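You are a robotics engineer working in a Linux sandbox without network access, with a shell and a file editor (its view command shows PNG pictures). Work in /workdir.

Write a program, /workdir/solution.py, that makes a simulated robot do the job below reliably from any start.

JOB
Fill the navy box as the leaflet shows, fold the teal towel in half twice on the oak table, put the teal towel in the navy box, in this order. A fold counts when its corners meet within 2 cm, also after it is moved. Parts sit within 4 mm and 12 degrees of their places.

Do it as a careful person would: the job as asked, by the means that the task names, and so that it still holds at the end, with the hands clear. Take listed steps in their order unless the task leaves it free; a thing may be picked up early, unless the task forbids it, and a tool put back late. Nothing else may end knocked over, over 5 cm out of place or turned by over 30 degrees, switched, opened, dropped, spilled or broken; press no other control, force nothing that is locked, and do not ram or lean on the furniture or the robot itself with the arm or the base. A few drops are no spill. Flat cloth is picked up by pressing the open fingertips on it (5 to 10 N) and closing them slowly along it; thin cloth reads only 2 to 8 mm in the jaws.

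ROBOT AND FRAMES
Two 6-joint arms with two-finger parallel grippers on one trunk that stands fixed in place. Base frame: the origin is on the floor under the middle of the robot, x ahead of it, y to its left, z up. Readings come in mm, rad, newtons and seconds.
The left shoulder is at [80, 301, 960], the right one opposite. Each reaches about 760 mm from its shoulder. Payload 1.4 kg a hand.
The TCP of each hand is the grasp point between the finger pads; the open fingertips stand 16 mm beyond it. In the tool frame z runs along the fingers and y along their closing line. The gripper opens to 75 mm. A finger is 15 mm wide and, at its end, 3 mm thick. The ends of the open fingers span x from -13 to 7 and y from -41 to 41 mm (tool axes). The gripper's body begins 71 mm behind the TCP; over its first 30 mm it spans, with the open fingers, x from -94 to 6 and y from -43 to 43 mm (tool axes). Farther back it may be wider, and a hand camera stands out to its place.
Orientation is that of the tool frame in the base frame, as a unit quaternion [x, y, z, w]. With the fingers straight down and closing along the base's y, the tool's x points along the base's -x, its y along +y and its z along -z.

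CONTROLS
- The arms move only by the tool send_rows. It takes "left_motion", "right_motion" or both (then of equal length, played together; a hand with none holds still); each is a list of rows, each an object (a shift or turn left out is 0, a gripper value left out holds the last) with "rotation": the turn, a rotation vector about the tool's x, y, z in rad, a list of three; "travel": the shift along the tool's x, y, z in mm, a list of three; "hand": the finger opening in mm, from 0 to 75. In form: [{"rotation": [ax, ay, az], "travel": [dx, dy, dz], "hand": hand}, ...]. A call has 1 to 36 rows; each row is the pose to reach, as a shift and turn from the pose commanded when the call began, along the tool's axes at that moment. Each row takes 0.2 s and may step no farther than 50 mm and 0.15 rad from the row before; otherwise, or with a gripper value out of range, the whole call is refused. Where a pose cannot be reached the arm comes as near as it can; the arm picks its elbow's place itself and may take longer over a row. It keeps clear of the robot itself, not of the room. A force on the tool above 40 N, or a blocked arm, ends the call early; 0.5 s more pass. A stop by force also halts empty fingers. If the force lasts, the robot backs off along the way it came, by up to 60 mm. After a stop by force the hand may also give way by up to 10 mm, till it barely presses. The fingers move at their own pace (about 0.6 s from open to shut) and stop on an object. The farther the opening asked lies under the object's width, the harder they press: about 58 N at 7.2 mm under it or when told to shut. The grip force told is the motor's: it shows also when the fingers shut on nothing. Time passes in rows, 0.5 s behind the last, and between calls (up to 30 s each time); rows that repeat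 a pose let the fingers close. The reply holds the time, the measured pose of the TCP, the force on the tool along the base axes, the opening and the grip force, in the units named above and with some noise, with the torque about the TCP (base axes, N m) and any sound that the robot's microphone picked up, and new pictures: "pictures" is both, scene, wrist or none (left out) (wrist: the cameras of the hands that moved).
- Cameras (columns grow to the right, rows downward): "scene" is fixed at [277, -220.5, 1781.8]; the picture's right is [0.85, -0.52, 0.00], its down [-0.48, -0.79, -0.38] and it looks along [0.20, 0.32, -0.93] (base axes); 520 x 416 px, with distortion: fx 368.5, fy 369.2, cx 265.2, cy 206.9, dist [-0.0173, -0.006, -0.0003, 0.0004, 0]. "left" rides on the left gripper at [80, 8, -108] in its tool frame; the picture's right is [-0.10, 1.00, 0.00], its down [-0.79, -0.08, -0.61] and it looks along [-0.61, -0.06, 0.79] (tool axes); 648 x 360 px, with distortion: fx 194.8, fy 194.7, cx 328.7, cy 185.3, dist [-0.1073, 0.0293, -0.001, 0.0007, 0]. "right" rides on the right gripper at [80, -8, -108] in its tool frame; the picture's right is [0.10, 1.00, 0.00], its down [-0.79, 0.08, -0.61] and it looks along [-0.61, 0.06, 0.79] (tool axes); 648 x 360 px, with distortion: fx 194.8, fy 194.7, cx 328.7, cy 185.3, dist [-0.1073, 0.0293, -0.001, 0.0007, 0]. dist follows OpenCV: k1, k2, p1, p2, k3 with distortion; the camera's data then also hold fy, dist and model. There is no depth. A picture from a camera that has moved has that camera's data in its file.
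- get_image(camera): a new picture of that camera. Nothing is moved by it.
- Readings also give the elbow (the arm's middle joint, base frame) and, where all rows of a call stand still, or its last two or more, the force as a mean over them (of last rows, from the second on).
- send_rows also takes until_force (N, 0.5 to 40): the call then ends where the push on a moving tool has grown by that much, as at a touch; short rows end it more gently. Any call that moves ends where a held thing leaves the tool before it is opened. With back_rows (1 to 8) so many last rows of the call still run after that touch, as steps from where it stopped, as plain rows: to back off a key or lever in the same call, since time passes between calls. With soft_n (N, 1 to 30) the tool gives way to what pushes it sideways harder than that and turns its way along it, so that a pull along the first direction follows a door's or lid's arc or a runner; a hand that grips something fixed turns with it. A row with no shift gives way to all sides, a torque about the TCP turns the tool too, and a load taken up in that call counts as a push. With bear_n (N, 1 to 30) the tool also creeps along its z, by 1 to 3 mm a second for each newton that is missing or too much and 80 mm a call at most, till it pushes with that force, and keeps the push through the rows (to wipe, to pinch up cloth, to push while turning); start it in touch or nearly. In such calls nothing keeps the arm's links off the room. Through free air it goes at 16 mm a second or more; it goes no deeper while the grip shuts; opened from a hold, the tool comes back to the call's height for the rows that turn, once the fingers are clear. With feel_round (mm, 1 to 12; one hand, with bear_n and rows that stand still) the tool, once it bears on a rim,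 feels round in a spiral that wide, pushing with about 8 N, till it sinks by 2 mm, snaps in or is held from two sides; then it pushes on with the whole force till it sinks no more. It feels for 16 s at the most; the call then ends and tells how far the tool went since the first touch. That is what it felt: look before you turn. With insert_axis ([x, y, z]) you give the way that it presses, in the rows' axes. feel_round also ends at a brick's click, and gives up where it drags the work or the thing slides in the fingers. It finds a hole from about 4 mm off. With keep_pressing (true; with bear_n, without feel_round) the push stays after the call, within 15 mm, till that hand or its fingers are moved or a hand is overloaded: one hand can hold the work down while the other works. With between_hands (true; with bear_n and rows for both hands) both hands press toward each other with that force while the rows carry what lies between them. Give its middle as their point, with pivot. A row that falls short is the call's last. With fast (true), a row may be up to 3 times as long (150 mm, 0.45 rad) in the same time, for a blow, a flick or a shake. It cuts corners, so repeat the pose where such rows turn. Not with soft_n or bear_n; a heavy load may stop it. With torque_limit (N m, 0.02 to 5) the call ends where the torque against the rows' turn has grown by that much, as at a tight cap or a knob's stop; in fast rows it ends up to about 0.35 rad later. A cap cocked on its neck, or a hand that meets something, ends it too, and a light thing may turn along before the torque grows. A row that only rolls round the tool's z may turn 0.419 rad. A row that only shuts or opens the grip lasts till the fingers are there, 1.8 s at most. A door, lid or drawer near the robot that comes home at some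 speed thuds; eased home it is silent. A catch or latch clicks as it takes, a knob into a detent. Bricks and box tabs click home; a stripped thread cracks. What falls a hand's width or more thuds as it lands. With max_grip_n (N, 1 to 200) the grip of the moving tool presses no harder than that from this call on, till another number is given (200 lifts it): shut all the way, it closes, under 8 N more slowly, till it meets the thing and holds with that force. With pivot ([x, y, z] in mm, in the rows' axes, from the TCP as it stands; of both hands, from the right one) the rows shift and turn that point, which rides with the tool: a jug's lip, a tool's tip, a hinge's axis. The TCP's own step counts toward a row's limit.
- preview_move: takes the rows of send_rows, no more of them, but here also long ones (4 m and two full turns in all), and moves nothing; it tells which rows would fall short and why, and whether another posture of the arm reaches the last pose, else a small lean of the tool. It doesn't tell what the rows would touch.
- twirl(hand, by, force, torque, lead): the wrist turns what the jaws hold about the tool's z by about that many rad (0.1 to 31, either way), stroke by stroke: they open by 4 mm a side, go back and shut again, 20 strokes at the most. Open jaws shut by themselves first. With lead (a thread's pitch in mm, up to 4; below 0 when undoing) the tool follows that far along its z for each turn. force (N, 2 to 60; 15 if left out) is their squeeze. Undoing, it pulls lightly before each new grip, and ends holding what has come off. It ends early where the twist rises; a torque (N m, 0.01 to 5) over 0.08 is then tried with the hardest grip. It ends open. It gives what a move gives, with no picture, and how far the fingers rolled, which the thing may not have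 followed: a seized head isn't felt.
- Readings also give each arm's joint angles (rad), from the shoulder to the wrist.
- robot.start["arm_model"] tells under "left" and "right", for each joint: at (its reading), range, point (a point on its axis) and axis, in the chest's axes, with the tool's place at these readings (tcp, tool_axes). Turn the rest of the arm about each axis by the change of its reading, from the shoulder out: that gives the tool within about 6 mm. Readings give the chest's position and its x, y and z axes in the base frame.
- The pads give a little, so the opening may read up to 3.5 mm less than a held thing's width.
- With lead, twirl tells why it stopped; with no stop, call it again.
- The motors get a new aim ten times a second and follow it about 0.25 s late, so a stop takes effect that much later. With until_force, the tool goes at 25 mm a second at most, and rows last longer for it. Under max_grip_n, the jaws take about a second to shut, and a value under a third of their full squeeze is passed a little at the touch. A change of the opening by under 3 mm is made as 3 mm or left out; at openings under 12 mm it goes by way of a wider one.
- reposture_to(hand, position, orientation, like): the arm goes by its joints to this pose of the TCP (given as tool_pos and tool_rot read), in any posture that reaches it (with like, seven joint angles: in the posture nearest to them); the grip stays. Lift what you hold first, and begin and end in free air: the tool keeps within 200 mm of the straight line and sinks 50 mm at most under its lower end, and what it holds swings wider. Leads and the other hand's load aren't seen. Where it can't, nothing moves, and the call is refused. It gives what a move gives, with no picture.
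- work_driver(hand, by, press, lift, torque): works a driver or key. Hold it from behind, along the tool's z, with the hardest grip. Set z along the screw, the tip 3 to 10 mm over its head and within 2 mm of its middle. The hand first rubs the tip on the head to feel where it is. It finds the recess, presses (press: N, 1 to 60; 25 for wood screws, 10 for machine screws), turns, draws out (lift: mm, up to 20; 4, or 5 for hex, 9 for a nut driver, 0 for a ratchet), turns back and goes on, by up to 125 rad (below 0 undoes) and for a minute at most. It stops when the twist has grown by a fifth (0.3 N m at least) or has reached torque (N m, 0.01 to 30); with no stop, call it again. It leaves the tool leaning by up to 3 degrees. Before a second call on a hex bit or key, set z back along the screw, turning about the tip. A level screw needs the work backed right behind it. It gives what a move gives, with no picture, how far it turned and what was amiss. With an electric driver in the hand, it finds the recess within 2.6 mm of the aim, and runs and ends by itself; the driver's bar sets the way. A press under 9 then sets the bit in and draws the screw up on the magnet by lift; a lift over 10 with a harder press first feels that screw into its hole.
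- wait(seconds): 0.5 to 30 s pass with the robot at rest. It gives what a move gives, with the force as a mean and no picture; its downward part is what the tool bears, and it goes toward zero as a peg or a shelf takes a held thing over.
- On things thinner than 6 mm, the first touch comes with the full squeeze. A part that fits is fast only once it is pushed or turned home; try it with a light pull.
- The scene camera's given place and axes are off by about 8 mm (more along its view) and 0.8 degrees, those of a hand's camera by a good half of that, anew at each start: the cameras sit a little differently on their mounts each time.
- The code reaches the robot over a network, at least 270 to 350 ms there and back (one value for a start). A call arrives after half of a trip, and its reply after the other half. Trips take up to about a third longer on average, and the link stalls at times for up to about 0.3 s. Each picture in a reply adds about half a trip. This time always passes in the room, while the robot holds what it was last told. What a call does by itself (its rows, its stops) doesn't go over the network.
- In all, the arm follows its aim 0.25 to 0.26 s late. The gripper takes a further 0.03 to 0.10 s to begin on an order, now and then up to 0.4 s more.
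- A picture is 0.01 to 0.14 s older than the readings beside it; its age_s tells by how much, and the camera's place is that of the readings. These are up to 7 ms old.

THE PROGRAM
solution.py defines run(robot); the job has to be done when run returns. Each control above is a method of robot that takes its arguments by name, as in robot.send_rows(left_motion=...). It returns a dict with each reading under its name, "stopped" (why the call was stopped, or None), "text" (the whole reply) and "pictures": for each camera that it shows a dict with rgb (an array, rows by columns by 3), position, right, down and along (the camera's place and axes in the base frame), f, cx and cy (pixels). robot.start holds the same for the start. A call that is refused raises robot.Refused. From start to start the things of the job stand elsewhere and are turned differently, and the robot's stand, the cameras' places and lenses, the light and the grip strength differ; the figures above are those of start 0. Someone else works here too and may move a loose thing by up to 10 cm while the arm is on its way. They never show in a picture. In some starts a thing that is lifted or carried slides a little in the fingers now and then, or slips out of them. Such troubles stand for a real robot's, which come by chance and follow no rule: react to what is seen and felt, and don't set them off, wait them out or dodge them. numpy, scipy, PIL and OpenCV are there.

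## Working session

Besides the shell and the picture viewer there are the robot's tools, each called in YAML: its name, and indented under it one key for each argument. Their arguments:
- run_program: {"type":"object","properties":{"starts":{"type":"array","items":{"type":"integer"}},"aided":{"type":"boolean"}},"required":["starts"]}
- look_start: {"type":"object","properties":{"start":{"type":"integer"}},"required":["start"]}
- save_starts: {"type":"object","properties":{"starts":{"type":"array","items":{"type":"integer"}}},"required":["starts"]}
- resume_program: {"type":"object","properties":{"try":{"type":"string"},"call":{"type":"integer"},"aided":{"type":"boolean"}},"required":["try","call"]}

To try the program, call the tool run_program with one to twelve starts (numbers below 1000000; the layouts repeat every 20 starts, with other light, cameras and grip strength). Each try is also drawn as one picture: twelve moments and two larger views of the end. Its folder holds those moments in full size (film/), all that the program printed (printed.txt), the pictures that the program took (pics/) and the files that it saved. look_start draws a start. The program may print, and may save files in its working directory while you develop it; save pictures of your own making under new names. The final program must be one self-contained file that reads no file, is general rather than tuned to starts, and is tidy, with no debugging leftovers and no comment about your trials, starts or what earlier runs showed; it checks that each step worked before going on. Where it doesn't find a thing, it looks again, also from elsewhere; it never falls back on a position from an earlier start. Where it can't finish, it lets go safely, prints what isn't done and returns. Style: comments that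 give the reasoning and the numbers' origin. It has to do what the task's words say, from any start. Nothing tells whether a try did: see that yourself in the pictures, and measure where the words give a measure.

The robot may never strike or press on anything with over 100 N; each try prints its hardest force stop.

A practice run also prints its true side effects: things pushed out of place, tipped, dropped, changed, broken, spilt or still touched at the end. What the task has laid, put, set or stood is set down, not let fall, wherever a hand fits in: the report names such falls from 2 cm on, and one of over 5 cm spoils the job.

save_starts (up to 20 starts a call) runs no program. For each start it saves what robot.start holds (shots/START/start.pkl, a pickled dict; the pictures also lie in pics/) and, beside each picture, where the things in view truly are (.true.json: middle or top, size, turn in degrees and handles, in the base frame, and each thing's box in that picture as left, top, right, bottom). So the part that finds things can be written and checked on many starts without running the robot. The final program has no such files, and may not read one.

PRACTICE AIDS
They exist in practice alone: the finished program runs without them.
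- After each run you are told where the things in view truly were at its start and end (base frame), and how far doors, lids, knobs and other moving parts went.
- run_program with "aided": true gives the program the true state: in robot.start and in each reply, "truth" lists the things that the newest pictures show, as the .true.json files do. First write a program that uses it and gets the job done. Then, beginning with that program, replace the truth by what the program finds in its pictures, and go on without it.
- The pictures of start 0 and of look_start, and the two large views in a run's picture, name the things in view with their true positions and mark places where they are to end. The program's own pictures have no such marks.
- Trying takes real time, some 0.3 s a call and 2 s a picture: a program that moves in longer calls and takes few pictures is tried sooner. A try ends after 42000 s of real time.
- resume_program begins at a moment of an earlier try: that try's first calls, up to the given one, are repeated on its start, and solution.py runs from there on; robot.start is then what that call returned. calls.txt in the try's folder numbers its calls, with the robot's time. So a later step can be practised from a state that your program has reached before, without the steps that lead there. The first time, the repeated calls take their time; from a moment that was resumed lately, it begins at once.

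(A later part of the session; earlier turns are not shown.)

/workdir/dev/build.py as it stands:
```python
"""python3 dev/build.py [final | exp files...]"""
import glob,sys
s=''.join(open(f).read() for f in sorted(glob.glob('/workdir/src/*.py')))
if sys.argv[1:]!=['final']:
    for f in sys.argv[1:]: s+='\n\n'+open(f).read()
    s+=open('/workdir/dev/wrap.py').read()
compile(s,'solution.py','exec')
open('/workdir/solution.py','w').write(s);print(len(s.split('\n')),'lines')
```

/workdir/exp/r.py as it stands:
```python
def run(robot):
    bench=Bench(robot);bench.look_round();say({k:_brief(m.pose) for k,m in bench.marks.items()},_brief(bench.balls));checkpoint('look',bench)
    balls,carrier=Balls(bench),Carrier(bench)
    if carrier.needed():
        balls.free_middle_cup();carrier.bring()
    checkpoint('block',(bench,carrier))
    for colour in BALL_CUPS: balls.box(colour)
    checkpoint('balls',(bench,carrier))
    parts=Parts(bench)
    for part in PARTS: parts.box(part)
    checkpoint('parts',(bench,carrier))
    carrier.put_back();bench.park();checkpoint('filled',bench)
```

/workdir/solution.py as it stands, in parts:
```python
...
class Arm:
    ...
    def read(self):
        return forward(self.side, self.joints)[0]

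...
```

```bash
cd /workdir && cat src/20_view* src/30_survey* src/35_find*
```

```text
# ---------------------------------------------------------------- pictures

class View:
    """One picture with its lens; `pose` is the best estimate of where it was taken from."""

    def __init__(self, name, picture):
        self.name = name
        self.rgb = cv2.GaussianBlur(picture["rgb"].astype(np.float32), (0, 0), 0.6)
        axes = np.array([picture["right"], picture["down"], picture["along"]], float).T
        self.told = Pose(picture["position"], Rotation.from_matrix(axes).as_matrix())
        self.pose = self.told
        self.focal = np.array([picture["f"], picture.get("fy", picture["f"])], float)
        self.centre = np.array([picture["cx"], picture["cy"]], float)
        self.lens = np.array(picture.get("dist", np.zeros(5)), float)
        self.size = np.array(self.rgb.shape[1::-1])
        # For a hand's camera: the tool's estimated pose, the arm's joints and the opening.
        self.tool = self.joints = self.opening = None

    def _distort(self, n):
        k1, k2, p1, p2, k3 = self.lens
        x, y = n[..., 0], n[..., 1]
        r = x * x + y * y
        gain = 1 + r * (k1 + r * (k2 + r * k3))
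        return np.stack([x * gain + 2 * p1 * x * y + p2 * (r + 2 * x * x),
                         y * gain + 2 * p2 * x * y + p1 * (r + 2 * y * y)], -1)

    def project(self, points, pose=None):
        """Pixels of points; those behind the camera or far off its axis land outside."""
        pose = pose or self.pose
        local = (np.asarray(points, float) - pose.p) @ pose.R
        flat = local[..., :2] / np.maximum(local[..., 2:], 1e-3)
        flat *= np.minimum(1, 2.5 / (np.linalg.norm(flat, axis=-1, keepdims=True) + 1e-9))
        return self._distort(flat) * self.focal + self.centre

    def rays(self, pixels):
        seen = (np.asarray(pixels, float) - self.centre) / self.focal
        flat = seen.copy()
        for _ in range(25):
            flat += 0.6 * (seen - self._distort(flat))
        rays = np.concatenate([flat, np.ones(flat.shape[:-1] + (1,))], -1) @ self.pose.R.T
        return rays / np.linalg.norm(rays, axis=-1, keepdims=True)

    def on_level(self, pixels, z):
        """Where the pixels' rays meet the level plane at height z."""
        rays = self.rays(pixels)
        return self.pose.p + rays * (z - self.pose.p[2]) / np.minimum(rays[..., 2:], -1e-3)

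    def inside(self, pixels, border=2):
        return ((pixels >= border) & (pixels <= self.size - 1 - border)).all(-1)

    def colours(self, pixels):
        """Interpolated colours at an array of pixels; black outside the picture."""
        flat = pixels.reshape(-1, 2).astype(np.float32)
        count = len(flat)
        flat = np.pad(flat, ((0, -count % 1024), (0, 0))).reshape(-1, 1024, 2)
        found = cv2.remap(self.rgb, flat, None, cv2.INTER_LINEAR)
        return found.reshape(-1, 3)[:count].reshape(pixels.shape[:-1] + (3,))

    def scale(self, point):
        """Pixels to a millimetre at this point."""
        return self.focal[0] / norm(point - self.pose.p)


# Colours are told by red and blue as shares of green, which the light's brightness leaves alone.
# The bounds lie well outside the things' own shares, as a colour cast shifts these by a tenth.

def channels(rgb):
    return rgb[..., 0], rgb[..., 1], rgb[..., 2]


def hue(red, blue, darkest):
    def test(rgb):
        r, g, b = channels(rgb)
        return ((r >= red[0] * g) & (r <= red[1] * g) & (b >= blue[0] * g) & (b <= blue[1] * g)
                & (np.maximum(np.maximum(r, g), b) > darkest))
    return test


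is_wood = hue((1.0, 1.6), (0.4, 0.93), 45)       # table 1.12 and 0.79, block 1.32 and 0.66
is_green = hue((0.0, 0.72), (0.3, 0.86), 22)     # 0.45 and 0.66
is_navy = hue((0.5, 1.2), (1.15, 4.0), 12)       # 0.82 and 1.46
is_teal = hue((0.0, 0.66), (0.88, 1.4), 30)      # 0.33 and 1.07
is_orange = hue((1.65, 9.0), (0.0, 0.8), 60)     # 2.1 and 0.5
is_pale = hue((0.8, 1.12), (0.86, 1.2), 105)     # the white ball and the towel's stripes
IS_BALL = {"pink": hue((1.35, 3.5), (1.02, 2.2), 70), "yellow": hue((0.75, 1.2), (0.0, 0.52), 70),
           "white": is_pale}


def is_grey(rgb):
    return rgb.max(-1) - rgb.min(-1) < 0.2 * rgb.max(-1) + 6


# A contrast rates the colours just inside and just outside a supposed edge. It gives the
# strength of the step and whether these colours can belong to that edge at all.

def hole_in_insert(inner, outer):
    step = outer[..., 1] - inner[..., 1]
    return step, is_green(outer) & (step > 0.12 * outer[..., 1])


def rim_of_box(inner, outer):
    step = outer[..., 1] - inner[..., 1]
    return step / 2, (is_wood(outer) | is_teal(outer)) & (inner[..., 2] > inner[..., 0]) & (step > 25)


def hole_in_block(inner, outer):
    step = outer[..., 0] - inner[..., 0]
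    return step, is_wood(outer) & (step > 0.12 * outer[..., 0]) & (inner[..., 0] > inner[..., 2])


def rim_of(is_thing, least=14):
    def contrast(inner, outer):
        step = np.linalg.norm(outer - inner, axis=-1)
        return step / 2, is_thing(inner) & (step > least)
    return contrast


def finger_edge(inner, outer):
    step = np.linalg.norm(outer - inner, axis=-1)
    paler = outer.max(-1) > inner.max(-1) + 12
    return step, paler & ~is_grey(outer) & (step > 25)


def assorted(*pieces):
    """Join pairs of an outline and its contrast into one such pair."""
    ends = np.cumsum([len(outline.points) for outline, _ in pieces])

    def contrast(inner, outer):
        ratings = [rate(inner[..., end - len(outline.points):end, :],
                        outer[..., end - len(outline.points):end, :])
                   for (outline, rate), end in zip(pieces, ends)]
        return tuple(np.concatenate(rating, -1) for rating in zip(*ratings))

    return Outline.joined([outline for outline, _ in pieces]), contrast


class Outline:
    """Points on a thing's edges, each with the edge's direction and the way outward."""

    def __init__(self, points, along, outward):
        self.points, self.along, self.outward = points, along, outward

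    @classmethod
    def ring(cls, centre, radius, count, axes=np.eye(3)):
        a = (np.arange(count) + 0.5) * 2 * math.pi / count
        outward = np.c_[np.cos(a), np.sin(a), 0 * a] @ axes.T
        return cls(centre + outward * radius, np.cross(axes[:, 2], outward), outward)

    @classmethod
    def line(cls, start, end, count, outward):
        start, end = np.array(start, float), np.array(end, float)
        share = (np.arange(count)[:, None] + 0.5) / count
        return cls(start + share * (end - start), np.tile(unit(end - start), (count, 1)),
                   np.tile(np.array(outward, float), (count, 1)))

    @classmethod
    def oblong(cls, centre, size_x, size_y, spacing):
        """A level rectangle; corners are left out, as blur rounds them."""
        sides = []
        for out, run, half, length in (((1, 0, 0), (0, 1, 0), size_x / 2, size_y),
                                       ((0, 1, 0), (1, 0, 0), size_y / 2, size_x)):
            reach = np.array(run) * max(length / 2 - 2, 1)
            for outward in (np.array(out), -np.array(out)):
                middle = centre + outward * half
                count = max(2, int(length / spacing))
                sides.append(cls.line(middle - reach, middle + reach, count, outward))
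        return cls.joined(sides)

    @classmethod
    def joined(cls, parts):
        return cls(*(np.vstack([getattr(part, name) for part in parts])
                     for name in ("points", "along", "outward")))

    def placed(self, pose):
        return Outline(pose @ self.points, self.along @ pose.R.T, self.outward @ pose.R.T)

    def drawn(self, view, pose=None):
        """The points' pixels and the outward normals in the picture."""
        pixels = view.project(self.points, pose)
        run = view.project(self.points + self.along * 0.2, pose) - pixels
        out = view.project(self.points + self.outward * 0.2, pose) - pixels
        normals = run[:, ::-1] * [1, -1] / (np.linalg.norm(run, axis=1, keepdims=True) + 1e-9)
        return pixels, normals * np.where((normals * out).sum(1) < 0, -1, 1)[:, None]


def find_edges(view, pixels, normals, reach, contrast):
    """Seek each edge within `reach` pixels along its normal: (pixels found, which count)."""
    fine = 0.25
    steps = np.arange(-reach - 1.25, reach + 1.26, fine)
    colours = view.colours(pixels + normals * steps[:, None, None])
    strength, fitting = (rating.T for rating in contrast(colours[:-10], colours[10:]))
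    rows = np.arange(len(pixels))
    best = np.clip(np.where(fitting, strength, -1).argmax(1), 1, strength.shape[1] - 2)
    before, peak, after = (strength[rows, best + k] for k in (-1, 0, 1))
    shift = 0.5 * (before - after) / np.minimum(before - 2 * peak + after, -1e-6)
    found = pixels + normals * (steps[best + 5] + np.clip(shift, -1, 1) * fine)[:, None]
    good = fitting[rows, best] & (peak >= before) & (peak >= after) & view.inside(found, 4)
    return found, good


class Fit:
    """Result of fitting numbers to edges: the numbers, their information, the edges used."""

    def __init__(self, values, information, used):
        self.values, self.information, self.used = values, information, used


EDGE_NOISE = 0.35  # px, scatter of one edge point


def fit_edges(view, draw, sigma, contrast, reaches=(4, 2.5, 1.5, 1.5), start=None):
    """Find the numbers (prior: zero, give or take sigma) for which draw(numbers), an outline's
    pixels and normals, lies on the picture's edges. Hidden stretches count as outliers."""
    sigma = np.asarray(sigma, float)
    values = np.zeros(len(sigma)) if start is None else np.array(start, float)
    for reach in reaches:
        pixels, normals = draw(values)
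        found, good = find_edges(view, pixels, normals, reach, contrast)
        slopes = np.stack([((draw(values + step)[0] - pixels) * normals).sum(1) / step.max()
                           for step in np.diag(sigma * 0.01)], 1)
        gaps = ((found - pixels) * normals).sum(1)
        change = np.zeros(len(sigma))
        for tolerance in np.geomspace(reach, 1.5 * EDGE_NOISE, 6):
            left = gaps - slopes @ change
            weights = good / (1 + (left / tolerance) ** 2) ** 2 / EDGE_NOISE ** 2
            information = slopes.T @ (slopes * weights[:, None])
            change = np.linalg.solve(information + np.diag(sigma ** -2),
                                     slopes.T @ (weights * gaps) - values / sigma ** 2)
        values = values + change
    return Fit(values, information, good & (np.abs(gaps - slopes @ change) < 2.5 * EDGE_NOISE))


# ---------------------------------------------------------------- self-calibration

class Landmark:
    """A thing with edges of known size, from which a camera can tell where it is."""

    ON_TABLE = np.array([1e-3, 1e-3, 0.1, 30, 30, 0.1])
    ON_CLOTH = np.array([0.02, 0.02, 0.1, 30, 30, 3])

    def __init__(self, edges, pose, sigma=ON_TABLE):
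        self.edges, self.sigma = edges, sigma
        self.guess = self.pose = pose

    def spot(self, view, reach=0.0, loose=1.0):
        """Find its edges within `reach` of where it is thought to be. Gives the camera's pose
        in its frame and the information on that, or None. `loose` widens the doubt about
        the camera's height and tilt."""
        outline, contrast = self.edges(self.pose.inv() @ view.pose.p)
        outline = outline.placed(self.pose)
        start, reaches = view.pose, (3, 2, 1.5)
        if reach:
            start = best_shift(view, outline, contrast, reach, 8 * (loose - 1)).inv() @ view.pose
            reaches = (6, 4, 3, 2, 1.5)
        fit = fit_edges(view, lambda twist: outline.drawn(view, start.nudged(twist)),
                        np.repeat([0.012, 5], 3) * loose, contrast, reaches)
        # A chance fit catches under a quarter of the edges in the picture.
        if fit.used.sum() < max(40, 0.33 * view.inside(outline.drawn(view, start)[0]).sum()):
            return None
        # Neighbouring edge points share their errors, so they count for less than their number.
        return self.pose.inv() @ start.nudged(fit.values), fit.information / 4


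def grid(reach, step):
    """Level offsets on a square grid."""
    line = np.arange(-(reach // step), reach // step + 1) * step
    return np.stack(np.meshgrid(line, line, [0.0], indexing="ij"), -1).reshape(-1, 3)


def best_shift(view, outline, contrast, reach, rise):
    """The shift and level turn (a pose) that lays an outline best on the picture's edges."""
    middle = outline.points.mean(0)
    step = max(2.0, reach / 12)
    best = (-1.0, None)
    for lift in np.arange(-(rise // 12), rise // 12 + 1) * 12:
        shifts = grid(reach, step)[:, None] + middle + UP * lift
        for angle in np.arange(-3, 4) * 0.04:
            turned = outline.placed(Pose(-about_z(angle) @ middle, about_z(angle)))
            inner, outer = (view.colours(view.project(turned.points + turned.outward * gap + shifts))
                            for gap in (-step - 0.5, step + 0.5))
            strength, fitting = contrast(inner, outer)
            scores = (np.minimum(strength / (outer.max(-1) + 1), 0.4) * fitting).sum(1)
            if scores.max() > best[0]:
                best = (scores.max(), Pose(shifts[scores.argmax(), 0] - about_z(angle) @ middle,
                                           about_z(angle)))
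    return best[1]


class Survey:
    """Least-squares estimate of how arms and cameras depart from their readings.

    The readings come from the motors, so the true hand is off by degrees. Each arm gets an
    offset for every joint, a sag with the weight on it, a shift and lean of its foot and a
    turn of its camera. All sightings of the box and the block are solved together, which also
    brings the two arms and the scene camera into one frame."""

    ARM_SIGMA = np.r_[np.radians([1, 2, 2, 3, 3, 3]),  # joint offsets
                      np.radians([0.6, 0.6, 0.4]),     # sag of shoulder, elbow and wrist
                      np.radians([0.4, 0.4]), [20, 20, 20],  # the foot's lean and shift
                      np.radians([0.35, 0.35, 0.35])]  # the camera's turn on its mount
    SCENE_SIGMA = np.r_[np.radians([0.6, 0.6, 0.6]), 8, 8, 8]
    PLAY = np.r_[np.radians([0.25, 0.25, 0.25]), 0.8, 0.8, 0.8]  # what no model explains

    def __init__(self):
        self.errors = {"left": np.zeros(17), "right": np.zeros(17), "scene": np.zeros(6)}
        self.mount = {}  # each hand's camera in its tool's frame
        self.sightings = []

    @staticmethod
    def _sag(q):
        """How much of their full load shoulder, elbow and wrist bear: the links' level reach."""
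        fore = q[1] + q[2] - math.pi / 2 - FOREARM_BEND
        hand = math.sin(q[1] + q[2] + q[3])
        return np.array([(math.sin(q[1]) + 0.7 * math.cos(fore) + 0.2 * hand) / 1.9,
                         (math.cos(fore) + 0.3 * hand) / 1.3, hand])

    def _joint_errors(self, side, q):
        errors = self.errors[side][:6].copy()
        errors[1:4] += self.errors[side][6:9] * self._sag(q)
        return errors

    def _foot(self, side):
        errors = self.errors[side]
        lean = turn([errors[9], errors[10], 0])
        return Pose(SHOULDER[side] - lean @ SHOULDER[side] + errors[11:14], lean)

    def tool(self, side, q):
        """Where the tool truly is when its joints read q."""
        return self._foot(side) @ forward(side, q + self._joint_errors(side, q))[0]

    def joints_for(self, side, pose):
        """What the joints must read for the tool to be truly at this pose."""
        q = inverse(side, self._foot(side).inv() @ pose)
        return q - self._joint_errors(side, q - self.errors[side][:6])

    def camera_on_tool(self, view):
        """A hand's camera in its tool's frame. It is turned about the fingertips, as their
        place in the picture is known from the fingers' own outline."""
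        R = turn(self.errors[view.name][14:])
        mount = self.mount.setdefault(view.name, forward(view.name, view.joints)[0].inv() @ view.told)
        return Pose(FINGERTIP - R @ FINGERTIP, R) @ mount

    def place(self, view):
        """Give a picture the camera pose that the estimate holds for it."""
        if view.name == "scene":
            view.pose = view.told.nudged(self.errors["scene"])
        else:
            view.tool = self.tool(view.name, view.joints)
            view.pose = view.tool @ self.camera_on_tool(view)
        return view

    def _slopes(self, view):
        """How the camera turns and shifts with each error of its arm."""
        if view.name == "scene":
            return np.eye(6)
        side, eye = view.name, view.pose.p
        foot = self._foot(side)
        _, points, axes = forward(side, view.joints + self._joint_errors(side, view.joints))
        axes = np.vstack([axes @ foot.R.T, np.eye(3)[:2], view.tool.R.T])
        points = np.vstack([foot @ points, [foot @ SHOULDER[side]] * 2, [view.tool @ FINGERTIP] * 3])
        turns = np.c_[axes, np.cross(axes, eye - points)]
        return np.vstack([turns[:6], turns[1:4] * self._sag(view.joints)[:, None], turns[6:8],
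                          np.eye(6)[3:], turns[8:]]).T

    def _solve(self):
        marks = list({id(mark): mark for _, mark, _, _ in self.sightings}.values())
        at = {"left": 0, "right": 17, "scene": 34}
        at.update({id(mark): 40 + 6 * k for k, mark in enumerate(marks)})
        sigma = np.concatenate([self.ARM_SIGMA, self.ARM_SIGMA, self.SCENE_SIGMA]
                               + [mark.sigma for mark in marks])
        for _ in range(3):
            values = np.concatenate([self.errors[name] for name in ("left", "right", "scene")]
                                    + [mark.guess.twist_to(mark.pose) for mark in marks])
            normal, pull = np.diag(sigma ** -2), -values / sigma ** 2
            for view, mark, seen, information in self.sightings:
                self.place(view)
                eye = mark.pose @ seen
                own = self._slopes(view)
                slopes = np.zeros((6, len(sigma)))
                slopes[:, at[view.name]:at[view.name] + own.shape[1]] = own
                k = at[id(mark)]
                slopes[:, k:k + 6] = -np.eye(6)
                slopes[3:, k:k + 3] = np.cross(eye.p - mark.pose.p, np.eye(3)).T
                gap = view.pose.twist_to(eye)
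                weight = information / (1 + gap @ information @ gap / 60)  # outliers fade
                normal += slopes.T @ weight @ slopes
                pull += slopes.T @ weight @ gap
            change = np.linalg.solve(normal, pull)
            for name, errors in self.errors.items():
                errors += change[at[name]:at[name] + len(errors)]
            for mark in marks:
                mark.pose = mark.pose.nudged(change[at[id(mark)]:at[id(mark)] + 6])

    def learn(self, view, mark, seen, sharp):
        """Take in what Landmark.spot found. The picture's pose is then exact relative to the
        landmark, also where the arm's model is a little off."""
        loose = sharp + np.diag(self.PLAY ** -2)
        self.sightings.append((view, mark, seen, sharp - sharp @ np.linalg.solve(loose, sharp)))
        self._solve()
        self.place(view)
        view.pose = view.pose.nudged(np.linalg.solve(loose, sharp @ view.pose.twist_to(mark.pose @ seen)))
        if view.name != "scene":
            view.tool = view.pose @ self.camera_on_tool(view).inv()

    def count(self, name):
        """How many sightings a camera has made."""
        return sum(view.name == name for view, *_ in self.sightings)

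    def sight_fingers(self, views):
        """Find where a camera truly sits on its hand from the open fingertips in its pictures."""
        found, side = [], views[0].name
        told = self.mount[side]
        for view in views:
            fingers = [finger_outline(view.opening, sign) for sign in (1, -1)]
            both, seen = Outline.joined(fingers), []
            for finger in fingers:
                pixels, normals = finger.drawn(view, told)
                moved = pixels + grid(13, 1.0)[:, None, :2]
                step, fitting = finger_edge(view.colours(moved - normals * 1.2),
                                            view.colours(moved + normals * 1.2))
                seen.append(moved[(np.sqrt(step) * fitting).sum(1).argmax()])
            shift = least_squares(lambda by: (view.project(both.points, told.shifted(by))
                                              - np.vstack(seen)).ravel(), np.zeros(3)).x
            fit = fit_edges(view, lambda twist: both.drawn(view, told.nudged(twist)),
                            [0.007] * 3 + [8] * 3, finger_edge, (3, 2, 1.5), np.r_[0, 0, 0, shift])
            if fit.used.reshape(2, -1).sum(1).min() >= 13:
                tips = told.nudged(fit.values).inv() @ FINGERTIP
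                found.append(FINGERTIP - told @ tips)
        if found:
            self.mount[side] = told.shifted(np.median(found, 0))
        return len(found)


# ---------------------------------------------------------------- finding things anywhere

CELL = 5.0
# All that the arms can reach of the table, and a margin, as a map with a point for each cell.
TABLE_MAP = np.stack(np.meshgrid(np.arange(100, 900, CELL), np.arange(-1000, 1000, CELL), [TABLE_Z],
                                 indexing="ij"), -1)[:, :, 0]
STENCIL = grid(240, CELL).reshape(97, 97, 3)


def within(points, middle, size):
    return (np.abs(points[..., :2] - middle) < np.array(size) / 2).all(-1)


def area_against(inside, outside):
    """Weights that give the mean over one area less the mean over another."""
    return inside / inside.sum() - outside / outside.sum()


def best_match(view, height, layers, stencils, angles, enough):
    """Lay a picture flat at a height over the table, split it into layers of colour and slide
    a stencil over each. Gives the pose where they score best, or None below `enough`."""
    maps = layers(view.colours(view.project(TABLE_MAP + UP * height)))
    best = (enough, None)
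    for angle in angles:
        score = sum(cv2.filter2D(layer.astype(np.float32), -1, weights.astype(np.float32),
                                 borderType=cv2.BORDER_CONSTANT)
                    for layer, weights in zip(maps, stencils(STENCIL @ about_z(angle))))
        if score.max() > best[0]:
            best = (score.max(), Pose(TABLE_MAP.reshape(-1, 3)[score.argmax()], about_z(angle)))
    return best[1]


FULL_TURN = np.radians(np.arange(-180, 180, 5))


def find_box(view):
    """A green insert beside a navy bay; the leaflet's pictures of them are far too small."""
    def stencils(at):
        insert = within(at, (-100, 0), (122, 242))
        return (area_against(insert, within(at, (-100, 0), (162, 282)) & ~insert) * 0.6,
                area_against(within(at, (61, 0), (200, 242)), insert) * 0.4)

    return best_match(view, INSERT_TOP, lambda rgb: (is_green(rgb), is_navy(rgb)), stencils, FULL_TURN, 0.55)


def find_block(view):
    """Redder wood than the table, with three dark cups along one side."""
    def layers(rgb):
        wood = is_wood(rgb)
        if not wood.any():
            return wood, wood
        red, blue = rgb[..., 0] + 5, rgb[..., 2] + 5
        warmth = np.log(red / blue) - np.median(np.log(red / blue)[wood])  # the block's is 0.3
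        return (np.clip(warmth / 0.25, 0, 1) * ~IS_BALL["yellow"](rgb),
                np.clip(2.2 - red / np.median(red[wood]) / 0.4, 0, 1) * (red > blue))

    def stencils(at):
        top = within(at, 0, BLOCK_SIZE[:2])
        cups = sum(np.linalg.norm((at - cup)[..., :2], axis=-1) < CUP_R for cup in BLOCK_CUPS) > 0
        return (area_against(top, within(at, 0, BLOCK_SIZE[:2] + 40) & ~top) * 0.6,
                area_against(cups, top & ~cups) * 0.4)

    return best_match(view, BLOCK_TOP, layers, stencils, FULL_TURN, 0.45)


def find_towel(view, size, enough=0.55):
    """A teal oblong of this size, its first side pointing away from the robot."""
    def stencils(at):
        cloth = within(at, 0, size)
        return [area_against(cloth, within(at, 0, size + 40) & ~cloth)]

    return best_match(view, LAYER, lambda rgb: [is_teal(rgb)], stencils,
                      np.radians(np.arange(-44, 45, 2)), enough)


def facing(view, points):
    """For each point, two directions square to its line of sight."""
    sight = points - view.pose.p
    across = np.cross(sight, view.pose.R[:, 1])
    both = np.stack([across, np.cross(sight, across)], -2)
    return both / np.linalg.norm(both, axis=-1, keepdims=True)


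def circle(radius, count):
    angles = np.arange(count) * 2 * math.pi / count
    return np.c_[np.cos(angles), np.sin(angles)] * radius


def find_ball(view, colour, near=None, reach=0.0):
    """The middle of a ball: a disc of its colour and size, with no more of that colour round
    it, that lies on the table or on one of the things. None if there is no such disc."""
    is_ball = IS_BALL[colour]
    spots = TABLE_MAP.reshape(-1, 3) + UP * BALL_R if near is None else near + grid(reach, 3.0)
    spots = spots[is_ball(view.colours(view.project(spots)))]
    if not len(spots):
        return None
    disc, ring = np.vstack([circle(7, 6), circle(16, 14)]), circle(31, 20)
    inner, outer = (view.colours(view.project(spots[:, None] + offsets @ facing(view, spots)))
                    for offsets in (disc, ring))
    ground = (is_wood(outer) | is_teal(outer) | is_green(outer) | is_navy(outer)).mean(1)
    score = is_ball(inner).mean(1) - is_ball(outer).mean(1) + np.minimum(ground - 0.6, 0)
    if score.max() < 0.55:
        return None
    best = spots[score.argmax()]
    middle = spots[(score > score.max() - 0.1) & (np.linalg.norm(spots - best, axis=1) < 20)].mean(0)
    across = facing(view, middle)
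    rim = Outline.ring(middle, BALL_R, 32, np.c_[across.T, np.cross(*across)])
    # Its size in the picture tells its distance, so a ball that sits higher comes out right too.
    fit = fit_edges(view, lambda shift: rim.placed(Pose(shift)).drawn(view), [6, 6, 4], rim_of(is_ball, 25))
    return middle + fit.values if fit.used.sum() >= 12 else middle
```

```bash
cd /workdir && python3 dev/build.py exp/trace.py exp/r.py && python3 -c "import ast;ast.parse(open('solution.py').read())" && cat dev/pics.py dev/summ.py | head -60
```

```text
1781 lines
"""python3 dev/pics.py run cols scale cams n n-m ... [crop=x0,y0,x1,y1] [scrop=...]"""
from lib import *
L=load(sys.argv[1]);cams=sys.argv[4];crop={};ns=[]
for x in sys.argv[5:]:
    if '=' in x: crop[x.split('=')[0]]=[int(v) for v in x.split('=')[1].split(',')]
    else: ns+=list(range(int(x.split('-')[0]),int(x.split('-')[-1])+1))
ims=[];sc=float(sys.argv[3])
for n,name,kw,r in L:
    if n in ns:
        for h,p in r['pictures'].items():
            if h[0] not in cams: continue
            im=p['rgb'][...,::-1];c=crop.get('scrop' if h=='scene' else 'crop')
            if c: im=im[c[1]:c[3],c[0]:c[2]]
            ims.append(lab(cv2.resize(im,None,fx=sc,fy=sc,interpolation=cv2.INTER_CUBIC if sc>1 else cv2.INTER_AREA),f'{n}{h[0]}'))
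mont(ims,int(sys.argv[2]))
import pickle,json,numpy as np
for s in range(20):
    d=pickle.load(open(f'shots/{s}/start.pkl','rb'))
    T={}
    for c in ['scene','left','right']:
        for t in json.load(open(f'shots/{s}/pics/000_{c}.true.json'))['things']:
            k=t['name']+('_top' if 'top' in t else '')
            if 'tee' in k: k+=str(t['centre'][0])
            T[k]=t
    p=d['pictures']['scene']
    print('---',s,'cam',p['position'],p['f'],p['rgb'].shape,d['pictures']['left']['f'],d['pictures']['left']['rgb'].shape,'L',d['left_tool_pos'],'R',d['right_tool_pos'],'chest',d['chest position'])
    o=[]
    for k,t in T.items():
        if 'tee' in k or 'repairer' in k or 'marker' in k: continue
        if 'towel' in k: o.append('towel '+str([[int(x) for x in c[:2]] for c in t['corners']]))
        elif 'ball' in k: o.append(k[:3]+str([int(x) for x in t['centre']]))
        else: o.append(k[:6]+str([int(x) for x in t.get('centre',t.get('top'))])+str(int(t['yaw'])))
    print('   ',' '.join(o))
```

run_program:
  starts: [3]
  aided: true

```text
start 3: the program ran to its end; ended at 389 s after 235 calls; force stops 0; side effects: giftset peg is still touched; picture: runs/025_start3/film.png
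truly, at the start (base frame, mm): white gift ball middle [634.0, 341.0, 761.0], turned -126.0 degrees; yellow gift ball middle [635.0, 433.0, 761.0], turned 81.0 degrees; pink gift ball middle [538.0, 486.0, 761.0], turned 173.0 degrees; orange golf tee middle [349.0, 337.0, 781.0], turned -92.0 degrees; orange golf tee middle [384.0, 337.0, 781.0], turned -92.0 degrees; orange golf tee middle [420.0, 335.0, 781.0], turned -92.0 degrees; orange golf tee middle [456.0, 334.0, 781.0], turned -92.0 degrees; silver pitch repairer middle [504.0, 331.0, 782.0], turned -92.0 degrees; red ball marker middle [554.0, 329.0, 766.0], turned -92.0 degrees; teal towel middle [476.0, 81.0, 743.0], its own corners [[322.0, 271.0, 743.0], [342.0, -109.0, 743.0], [620.0, -105.0, 743.0], [601.0, 275.0, 745.0]], 100% lying open; oak table top [640.0, 50.0, 740.0], turned -90.0 degrees; navy box top [561.0, -285.0, 746.0], turned -90.0 degrees; wooden stock block middle [457.0, 370.0, 751.0], turned -92.0 degrees; navy box middle [500.0, -285.0, 757.0], turned -90.0 degrees
truly, at the end (base frame, mm): white gift ball middle [427.0, -210.0, 777.0], turned 63.0 degrees; yellow gift ball middle [427.0, -285.0, 777.0], turned -77.0 degrees; pink gift ball middle [427.0, -360.0, 777.0], turned -96.0 degrees; orange golf tee middle [372.0, -180.0, 807.0], turned -113.0 degrees; orange golf tee middle [335.0, -56.0, 786.0], turned -91.0 degrees; orange golf tee middle [371.0, -55.0, 786.0], turned -93.0 degrees; orange golf tee middle [407.0, -55.0, 786.0], turned -90.0 degrees; silver pitch repairer middle [453.0, -57.0, 787.0], turned -90.0 degrees; red ball marker middle [505.0, -55.0, 771.0], turned -89.0 degrees; teal towel middle [476.0, 80.0, 743.0], its own corners [[322.0, 271.0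, 743.0], [342.0, -110.0, 743.0], [620.0, -105.0, 743.0], [601.0, 275.0, 745.0]], 100% lying open; oak table top [640.0, 50.0, 740.0], turned -90.0 degrees; navy box top [561.0, -285.0, 746.0], turned -90.0 degrees; navy box middle [500.0, -285.0, 757.0], turned -90.0 degrees; wooden stock block middle [405.0, -20.0, 756.0], turned -90.0 degrees
Traceback (most recent call last):
  File "solution.py", line 1778, in run
    try: _real_run(_REC)
         ~~~~~~~~~^^^^^^
  File "solution.py", line 1726, in run
    for part in PARTS: parts.box(part)
                       ~~~~~~~~~^^^^^^
  File "solution.py", line 1526, in box
    raise Trouble(f"the {part.name} is not in its place")
<run_path>.Trouble: the tee 1 is not in its place
```

```bash
cd /workdir && ls runs | tail -3 && cut -c1-230 runs/025_start3/out.txt | head -120
```

```text
023_start3
023_start8
025_start3
[2 4] Bench.search ({box:f,block:f,towel:f}) -> {box:P[ 470. -270.  740.]y0.0,block:P[430. 380. 740.]y-5.0,towel:P[445.  90. 740.]y2.0} 
[12 25] Survey.sight_fingers ((v,v,v,v,v)) -> 1 
[12 25] Bench.calibrate (right,box,[380.0, -270.0, 766.0]) -> None 
[23 51] Survey.sight_fingers ((v,v,v,v,v)) -> 5 
[23 51] Bench.calibrate (left,block,[430.0, 380.0, 762.0]) -> None 
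[26 57] Bench.search ({towel:f,pink:f,yellow:f,white:f}) -> {towel:P[465.  85. 740.]y2.0,pink:[528.4, 494.3, 761.6],yellow:[625.9, 440.8, 759.3],white:[624.6, 348.3, 759.5]} 
[26 57] {'box': 'P[ 490.2 -280.9  740. ]y-0.3', 'block': 'P[447.4 376.4 740. ]y-2.6'} {pink:[528.4, 494.3, 761.6],yellow:[625.9, 440.8, 759.3],white:[624.6, 348.3, 759.5]}
[26 57] checkpoint look
[26 57] Carrier.needed () -> True T[457.0, 370.0, 751.0]t0z[740.0, 762.0] sag[0. 0. 0. 0. 0. 0.] z960
[26 57] Carrier.station () -> P[393.5 -17.6 746. ]y-0.3 T[457.0, 370.0, 751.0]t0z[740.0, 762.0] sag[0. 0. 0. 0. 0. 0.] z960
[28 63] Bench.watch (left,block) -> (v,P[446.8 376.2 740.7]y-2.8) T[457.0, 370.0, 751.0]t0z[740.0, 762.0]
[35 72] Carrier.in_hand (P[  0.3 -60.2  25.6]y179.6) -> P[ -0.3 -59.9  26.3]y178.9 T[458.0, 372.0, 770.0]t2z[756.0, 784.0] sag[  0. -23. -14.  33.  -6.   0.] z789
[37 74] Carrier.in_hand (P[ -0.3 -59.9  26.3]y178.9) -> P[ -0.3 -59.9  26.4]y179.0 T[459.0, 372.0, 771.0]t1z[759.0, 783.0] sag[  0. -23. -14.  33.  -6.   0.] z789
[40 78] Carrier.in_hand (P[ -0.3 -59.9  26.4]y179.0) -> P[ -0.3 -59.9  26.4]y178.9 T[440.0, 256.0, 771.0]t1z[759.0, 783.0] sag[  0. -23. -14.  30. -19.   0.] z788
[43 82] Carrier.in_hand (P[ -0.3 -59.9  26.4]y178.9) -> P[ -0.2 -59.9  26.4]y179.0 T[422.0, 119.0, 771.0]t1z[758.0, 784.0] sag[  0. -23. -14.  23. -26.   5.] z789
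[46 86] Carrier.in_hand (P[ -0.2 -59.9  26.4]y179.0) -> P[ -0.  -59.9  26. ]y179.2 T[404.0, -18.0, 769.0]t1z[756.0, 782.0] sag[  0. -23. -14.  11. -28.   5.] z789
[52 94] Bench.watch (left,block) -> (v,P[392.6 -15.1 748.1]y-0.0) T[404.0, -19.0, 756.0]t0z[745.0, 767.0]
[52 94] Carrier.carry (P[393.5 -17.6 746. ]y-0.3) -> None T[404.0, -19.0, 756.0]t0z[745.0, 767.0] sag[0. 0. 0. 0. 0. 0.] z816
[52 94] checkpoint block
[54 101] Balls.look_again (left,pink) -> [530.3, 492.9, 765.7] T[538.0, 486.0, 761.0]t0z[740.0, 783.0]
[56 103] Balls.look_again (left,pink) -> [530.4, 491.1, 764.0] T[538.0, 486.0, 761.0]t0z[740.0, 783.0]
[59 109] Balls.pick (left,pink) -> True 
[61 117] Bench.watch (left,block) -> (v,P[392.2 -15.9 747.8]y-0.1) T[404.0, -19.0, 756.0]t0z[745.0, 767.0]
[65 123] Balls.look_again (left,pink) -> [318.0, 18.7, 779.8] T[329.0, 13.0, 777.0]t6z[753.0, 801.0]
[65 123] Balls.put (left,pink,block,[-75.0, 32.7, 22.0]) -> None 
[68 134] Balls.look_again (right,pink) -> [317.3, 20.2, 783.6] T[329.0, 13.0, 777.0]t6z[753.0, 801.0]
[70 136] Balls.look_again (right,pink) -> [315.4, 20.5, 782.8] T[329.0, 13.0, 777.0]t6z[753.0, 801.0]
[73 142] Balls.pick (right,pink) -> True 
[75 147] Bench.watch (right,box) -> (v,P[ 489.5 -281.6  740.1]y-0.2) T[500.0, -285.0, 757.0]t0z[740.0, 774.0]
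[79 153] Balls.look_again (right,pink) -> [413.9, -356.0, 779.8] T[427.0, -360.0, 777.0]t5z[753.0, 801.0]
[79 153] Balls.put (right,pink,box,[-73.4, -75.0, 26.0]) -> None 
[82 160] Balls.look_again (left,yellow) -> [629.0, 440.3, 761.4] T[635.0, 433.0, 761.0]t0z[740.0, 783.0]
[84 162] Balls.look_again (left,yellow) -> [629.1, 439.9, 761.7] T[635.0, 433.0, 761.0]t0z[740.0, 783.0]
[87 168] Balls.pick (left,yellow) -> True 
[89 174] Bench.watch (left,block) -> (v,P[393.6 -15.1 747. ]y0.0) T[404.0, -19.0, 756.0]t0z[745.0, 767.0]
[93 180] Balls.look_again (left,yellow) -> [319.7, 19.3, 780.9] T[329.0, 13.0, 777.0]t29z[744.0, 810.0]
[93 180] Balls.put (left,yellow,block,[-75.0, 32.7, 22.0]) -> None 
[96 191] Balls.look_again (right,yellow) -> [315.5, 21.0, 782.4] T[329.0, 13.0, 777.0]t29z[744.0, 810.0]
[98 193] Balls.look_again (right,yellow) -> [314.7, 20.6, 783.8] T[329.0, 13.0, 777.0]t29z[744.0, 810.0]
[101 199] Balls.pick (right,yellow) -> True 
[103 203] Bench.watch (right,box) -> (v,P[ 489.7 -281.5  740.2]y-0.5) T[500.0, -285.0, 757.0]t0z[740.0, 774.0]
[107 209] Balls.look_again (right,yellow) -> [414.1, -279.9, 779.7] T[427.0, -285.0, 777.0]t29z[744.0, 810.0]
[107 209] Balls.put (right,yellow,box,[-73.4, 0.0, 26.0]) -> None 
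[110 217] Balls.look_again (left,white) -> [624.3, 346.0, 764.0] T[634.0, 341.0, 761.0]t0z[740.0, 783.0]
[112 219] Balls.look_again (left,white) -> [624.2, 345.5, 763.6] T[634.0, 341.0, 761.0]t0z[740.0, 783.0]
[115 225] Balls.pick (left,white) -> True 
[117 230] Bench.watch (left,block) -> (v,P[392.8 -16.2 747. ]y-0.2) T[405.0, -19.0, 756.0]t0z[745.0, 767.0]
[122 237] Balls.look_again (left,white) -> [319.6, 18.9, 781.0] T[329.0, 13.0, 777.0]t30z[745.0, 809.0]
[122 237] Balls.put (left,white,block,[-75.0, 32.7, 22.0]) -> None 
[125 248] Balls.look_again (right,white) -> [315.9, 21.2, 782.5] T[329.0, 13.0, 777.0]t30z[745.0, 809.0]
[127 250] Balls.look_again (right,white) -> [315.3, 21.7, 783.3] T[329.0, 13.0, 777.0]t30z[745.0, 809.0]
[130 256] Balls.pick (right,white) -> True 
[132 260] Bench.watch (right,box) -> (v,P[ 489.6 -279.8  740. ]y-0.2) T[500.0, -285.0, 757.0]t0z[740.0, 774.0]
[136 265] Balls.look_again (right,white) -> [415.1, -204.4, 781.0] T[427.0, -210.0, 777.0]t30z[745.0, 809.0]
[136 265] Balls.put (right,white,box,[-73.4, 75.0, 26.0]) -> None 
[136 265] checkpoint balls
[138 269] Bench.watch (right,block) -> (v,P[390.6 -15.  748.9]y-0.3) T[405.0, -20.0, 756.0]t0z[745.0, 767.0]
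[138 269]    fit_tee ([283.2, -50.9, 825.0],[283.1, -51.5, 769.0]) -> [[280.9, -55.0, 824.8], [285.9, -52.3, 769.1]] T[296.0, -58.0, 786.0]t4z[750.0, 821.0]
[144 278] Parts.take (tee 1) -> [[-1.7, 0.0, -2.6], [-6.0, 0.0, 67.3]] w10.5 F[ 1.3  1.5 -0.3]
[146 282] Bench.watch (right,box) -> (v,P[ 489.4 -281.   739.1]y-0.3) T[500.0, -285.0, 757.0]t0z[740.0, 774.0]
[146 282]    fit_tee ([353.4, -180.9, 853.6],[357.1, -179.8, 783.7]) -> None T[368.0, -183.0, 816.0]t5z[780.0, 851.0]
[148 286] Parts.press (P[ 355.9 -178.2  832.9]y-157.7,[-6.0, 0.0, 67.3],6) -> -2.35 w10.5 F[0.7 0.2 6.6] miss[2.1 1.6]
[149 286] Bench.watch (right,box) -> (v,P[ 489.9 -278.7  739.1]y-0.0) T[500.0, -285.0, 757.0]t0z[740.0, 774.0]
[150 288]    fit_tee ([359.4, -177.7, 836.4],[359.7, -177.8, 766.4]) -> [[360.3, -177.0, 836.4], [358.1, -176.7, 766.5]] T[372.0, -181.0, 801.0]t2z[766.0, 836.0]
[154 294] Parts.press (P[ 355.1 -177.2  835. ]y-157.7,[-5.1, 1.6, 69.6],6) -> -0.44 w10.5 F[-1.3 -0.6  4.3] miss[ 0.5 -0. ]
[155 294] Bench.watch (right,box) -> (v,P[ 489.7 -280.4  739.4]y-0.1) T[500.0, -285.0, 757.0]t0z[740.0, 774.0]
[156 296]    fit_tee ([358.0, -176.4, 836.5],[358.1, -176.4, 766.5]) -> None T[371.0, -181.0, 801.0]t4z[765.0, 836.0]
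[160 301] Parts.press (P[ 356.  -178.6  835. ]y-157.7,[-5.1, 1.6, 69.6],6) -> -0.85 w10.5 F[0.5 0.9 7.1] miss[ 1.8 -1. ]
[161 301] Bench.watch (right,box) -> (v,P[ 489.9 -281.6  739.9]y-0.3) T[500.0, -285.0, 757.0]t0z[740.0, 774.0]
[162 303]    fit_tee ([359.8, -177.8, 836.4],[359.9, -177.8, 766.4]) -> None T[373.0, -182.0, 801.0]t4z[765.0, 836.0]
[164 306] Parts.press (P[ 354.7 -179.4  835.5]y-157.7,[-5.1, 1.6, 69.6],6) -> -0.17 w10.5 F[0.2 0.4 6.7] miss[ 0.9 -0.7]
[165 306] Bench.watch (right,box) -> (v,P[ 490.2 -281.1  739.8]y-0.3) T[500.0, -285.0, 757.0]t0z[740.0, 774.0]
[166 307]    fit_tee ([357.5, -178.6, 836.4],[357.6, -178.7, 766.4]) -> [[357.9, -178.7, 836.4], [353.8, -181.1, 766.6]] T[371.0, -183.0, 801.0]t4z[765.0, 836.0]
[170 312] Parts.press (P[ 355.4 -178.2  835.1]y-157.7,[-0.7, 0.9, 69.6],6) -> -0.01 w10.5 F[ 0.5 -0.2  5.7] miss[-0.1 -1. ]
[171 312] Bench.watch (right,box) -> (v,P[ 489.8 -280.5  739.8]y-0.2) T[500.0, -285.0, 757.0]t0z[740.0, 774.0]
[172 314]    fit_tee ([358.0, -178.4, 835.8],[357.9, -178.4, 765.8]) -> None T[373.0, -181.0, 801.0]t8z[765.0, 837.0]
[176 320] Parts.press (P[ 355.  -179.9  835.3]y-157.7,[-0.7, 0.9, 69.6],6) -> 0.03 w10.5 F[-2.3 -1.   5.5] miss[-0.3 -0.1]
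[177 320] Bench.watch (right,box) -> (v,P[ 490.3 -280.8  740. ]y-0.2) T[500.0, -285.0, 757.0]t0z[740.0, 774.0]
[178 322]    fit_tee ([357.0, -179.0, 835.8],[357.0, -178.9, 765.8]) -> None T[372.0, -182.0, 801.0]t8z[765.0, 837.0]
[182 327] Parts.press (P[ 357.3 -178.7  835.5]y-157.7,[-0.7, 0.9, 69.6],6) -> 0.47 w10.5 F[-0.9 -0.9  3.4] miss[-0.7  0.1]
[183 327] Bench.watch (right,box) -> (v,P[ 489.3 -280.1  739.6]y-0.2) T[500.0, -285.0, 757.0]t0z[740.0, 774.0]
[184 329]    fit_tee ([359.7, -178.2, 835.8],[359.8, -178.2, 765.8]) -> None T[375.0, -181.0, 801.0]t8z[765.0, 837.0]
[188 334] Parts.press (P[ 352.6 -178.1  835.3]y-157.7,[-0.7, 0.9, 69.6],6) -> 0.01 w10.5 F[-0.2 -0.2  5.1] miss[0.6 0.1]
[189 334] Bench.watch (right,box) -> (v,P[ 490.1 -280.3  740. ]y-0.2) T[500.0, -285.0, 757.0]t0z[740.0, 774.0]
[190 336]    fit_tee ([355.7, -177.3, 835.9],[355.6, -177.2, 765.9]) -> None T[371.0, -180.0, 801.0]t8z[765.0, 837.0]
[194 340] Parts.press (P[ 356.1 -176.3  835.4]y-157.7,[-0.7, 0.9, 69.6],6) -> 0.05 w10.5 F[0.6 0.5 6. ] miss[-1.1 -0.6]
[195 340] Bench.watch (right,box) -> (v,P[ 490.  -279.3  740.2]y-0.1) T[500.0, -285.0, 757.0]t0z[740.0, 774.0]
[196 342]    fit_tee ([357.6, -176.5, 835.6],[357.6, -176.8, 765.6]) -> None T[373.0, -180.0, 801.0]t8z[765.0, 837.0]
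[198 346] Parts.press (P[ 354.  -179.5  835.7]y-157.7,[-0.7, 0.9, 69.6],6) -> 0.55 w10.5 F[ 1.  -0.6  4.6] miss[-1.6 -0.7]
[199 346] Bench.watch (right,box) -> (v,P[ 489.9 -280.3  739.9]y-0.2) T[500.0, -285.0, 757.0]t0z[740.0, 774.0]
[200 348]    fit_tee ([355.3, -179.1, 835.9],[355.0, -179.3, 765.9]) -> None T[371.0, -182.0, 801.0]t8z[765.0, 837.0]
[203 352] Parts.press (P[ 355.9 -180.3  835.3]y-157.7,[-0.7, 0.9, 69.6],6) -> 0.59 w10.5 F[-2.1 -0.6  6. ] miss[-1.2 -0.6]
[204 352] Bench.watch (right,box) -> (v,P[ 489.7 -280.4  739.3]y-0.2) T[500.0, -285.0, 757.0]t0z[740.0, 774.0]
[205 354]    fit_tee ([357.6, -179.9, 835.7],[357.4, -179.9, 765.7]) -> None T[373.0, -183.0, 801.0]t9z[765.0, 837.0]
[209 359] Parts.press (P[ 354.  -176.4  835. ]y-157.7,[-0.7, 0.9, 69.6],6) -> 0.15 w10.5 F[-1.5 -0.3  6. ] miss[-0.4 -2.3]
[210 359] Bench.watch (right,box) -> (v,P[ 489.9 -281.3  739.9]y-0.3) T[500.0, -285.0, 757.0]t0z[740.0, 774.0]
[211 361]    fit_tee ([356.0, -177.0, 835.7],[356.1, -177.1, 765.7]) -> None T[372.0, -180.0, 801.0]t9z[765.0, 837.0]
[215 366] Parts.press (P[ 355.2 -175.5  835.2]y-157.7,[-0.7, 0.9, 69.6],6) -> 0.34 w10.5 F[-0.8 -0.4  7.8] miss[-2.1 -0.6]
[216 366] Bench.watch (right,box) -> (v,P[ 490.2 -278.8  739.9]y0.0) T[500.0, -285.0, 757.0]t0z[740.0, 774.0]
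[217 368]    fit_tee ([355.9, -175.9, 835.4],[355.7, -176.1, 765.5]) -> None T[372.0, -179.0, 801.0]t9z[765.0, 837.0]
[221 373] Parts.press (P[ 354.9 -180.7  835.4]y-157.7,[-0.7, 0.9, 69.6],6) -> 0.63 w10.5 F[-2.  -0.4  5.9] miss[ 0.5 -0.4]
[222 373] Bench.watch (right,box) -> (v,P[ 489.5 -281.1  739.7]y-0.3) T[500.0, -285.0, 757.0]t0z[740.0, 774.0]
[223 375]    fit_tee ([358.1, -179.9, 835.6],[358.3, -179.6, 765.6]) -> None T[374.0, -182.0, 801.0]t10z[765.0, 837.0]
[227 380] Parts.press (P[ 357.5 -178.9  835.2]y-157.7,[-0.7, 0.9, 69.6],6) -> 0.04 w10.5 F[ 0.2 -0.5  5.8] miss[ 0.2 -0.3]
[228 380] Bench.watch (right,box) -> (v,P[ 489.7 -280.1  740.2]y-0.2) T[500.0, -285.0, 757.0]t0z[740.0, 774.0]
[229 382]    fit_tee ([360.6, -178.5, 835.3],[360.5, -178.5, 765.3]) -> None T[377.0, -181.0, 801.0]t10z[765.0, 837.0]
[233 387] Parts.press (P[ 352.1 -178.   835.8]y-157.7,[-0.7, 0.9, 69.6],6) -> 1.17 w10.5 F[-1.5 -0.5  5.6] miss[-1.  0.]
[234 387] Bench.watch (right,box) -> (v,P[ 489.  -279.4  739.4]y-0.1) T[500.0, -285.0, 757.0]t0z[740.0, 774.0]
[235 389] Parts.insert (tee 1,[[-1.7, 0.0, -2.6], [-6.0, 0.0, 67.3]]) -> False w10.5 F[ 1.4  0.5 -0.9]
[235 389] Traceback (most recent call last):
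  File "solution.py", line 1778, in run
    try: _real_run(_REC)
         ~~~~~~~~~^^^^^^
  File "solution.py", line 1726, in run
    for part in PARTS: parts.box(part)
                       ~~~~~~~~~^^^^^^
  File "solution.py", line 1526, in box
    raise Trouble(f"the {part.name} is not in its place")
<run_path>.Trouble: the tee 1 is not in its place
```

```bash
cd /workdir && cat dev/lib.py && python3 dev/pics.py 025_start3 3 3 r 146 149 155 161 165 171 crop=250,130,400,270
```

```text
import glob,pickle,sys,json
for _f in sorted(glob.glob('/workdir/src/*.py')): exec(compile(open(_f).read(),_f,'exec'))
from show import mont,lab,scat
np.set_printoptions(precision=2,suppress=True,linewidth=170)
def load(run):
    import os
    f=open(glob.glob(f'/workdir/runs/{run}*/log.pkl')[0],'rb');L=[]
    while True:
        try: n,name,kw,r=pickle.load(f)
        except EOFError: return L
        for v in r['pictures'].values(): v['rgb']=cv2.imdecode(v['rgb'],1)
        if name=='get_image': r={**L[-1][3],**r}
        L.append((n,name,kw,r))
def mk(r,h):
    v=View(h,r['pictures'][h])
    if h!='scene':
        v.joints=joints_of(h,r[h+'_joint angles']);v.read=forward(h,v.joints)[0];v.opening=r[h+'_gripper_width']
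    return v
def old(run):
    return pickle.load(open(f'/workdir/runs/{run}/log.pkl','rb'))
def top(v,pose,z,xr,yr,sc=3):
    xs=np.arange(xr[0],xr[1],1/sc);ys=np.arange(yr[1],yr[0],-1/sc)
    P=np.stack(np.broadcast_arrays(xs[None,:],ys[:,None],z),-1)
    return np.clip(v.colours(v.project(pose@P)),0,255).astype(np.uint8)[...,::-1].copy()
def shot(s):
    st=pickle.load(open(f'/workdir/shots/{s}/start.pkl','rb'));T={}
    for c in('left','right','scene'):
        for t in json.load(open(f'/workdir/shots/{s}/pics/000_{c}.true.json'))['things']:
            if 'centre' in t: T[t['name']]=t
    return st,T
```

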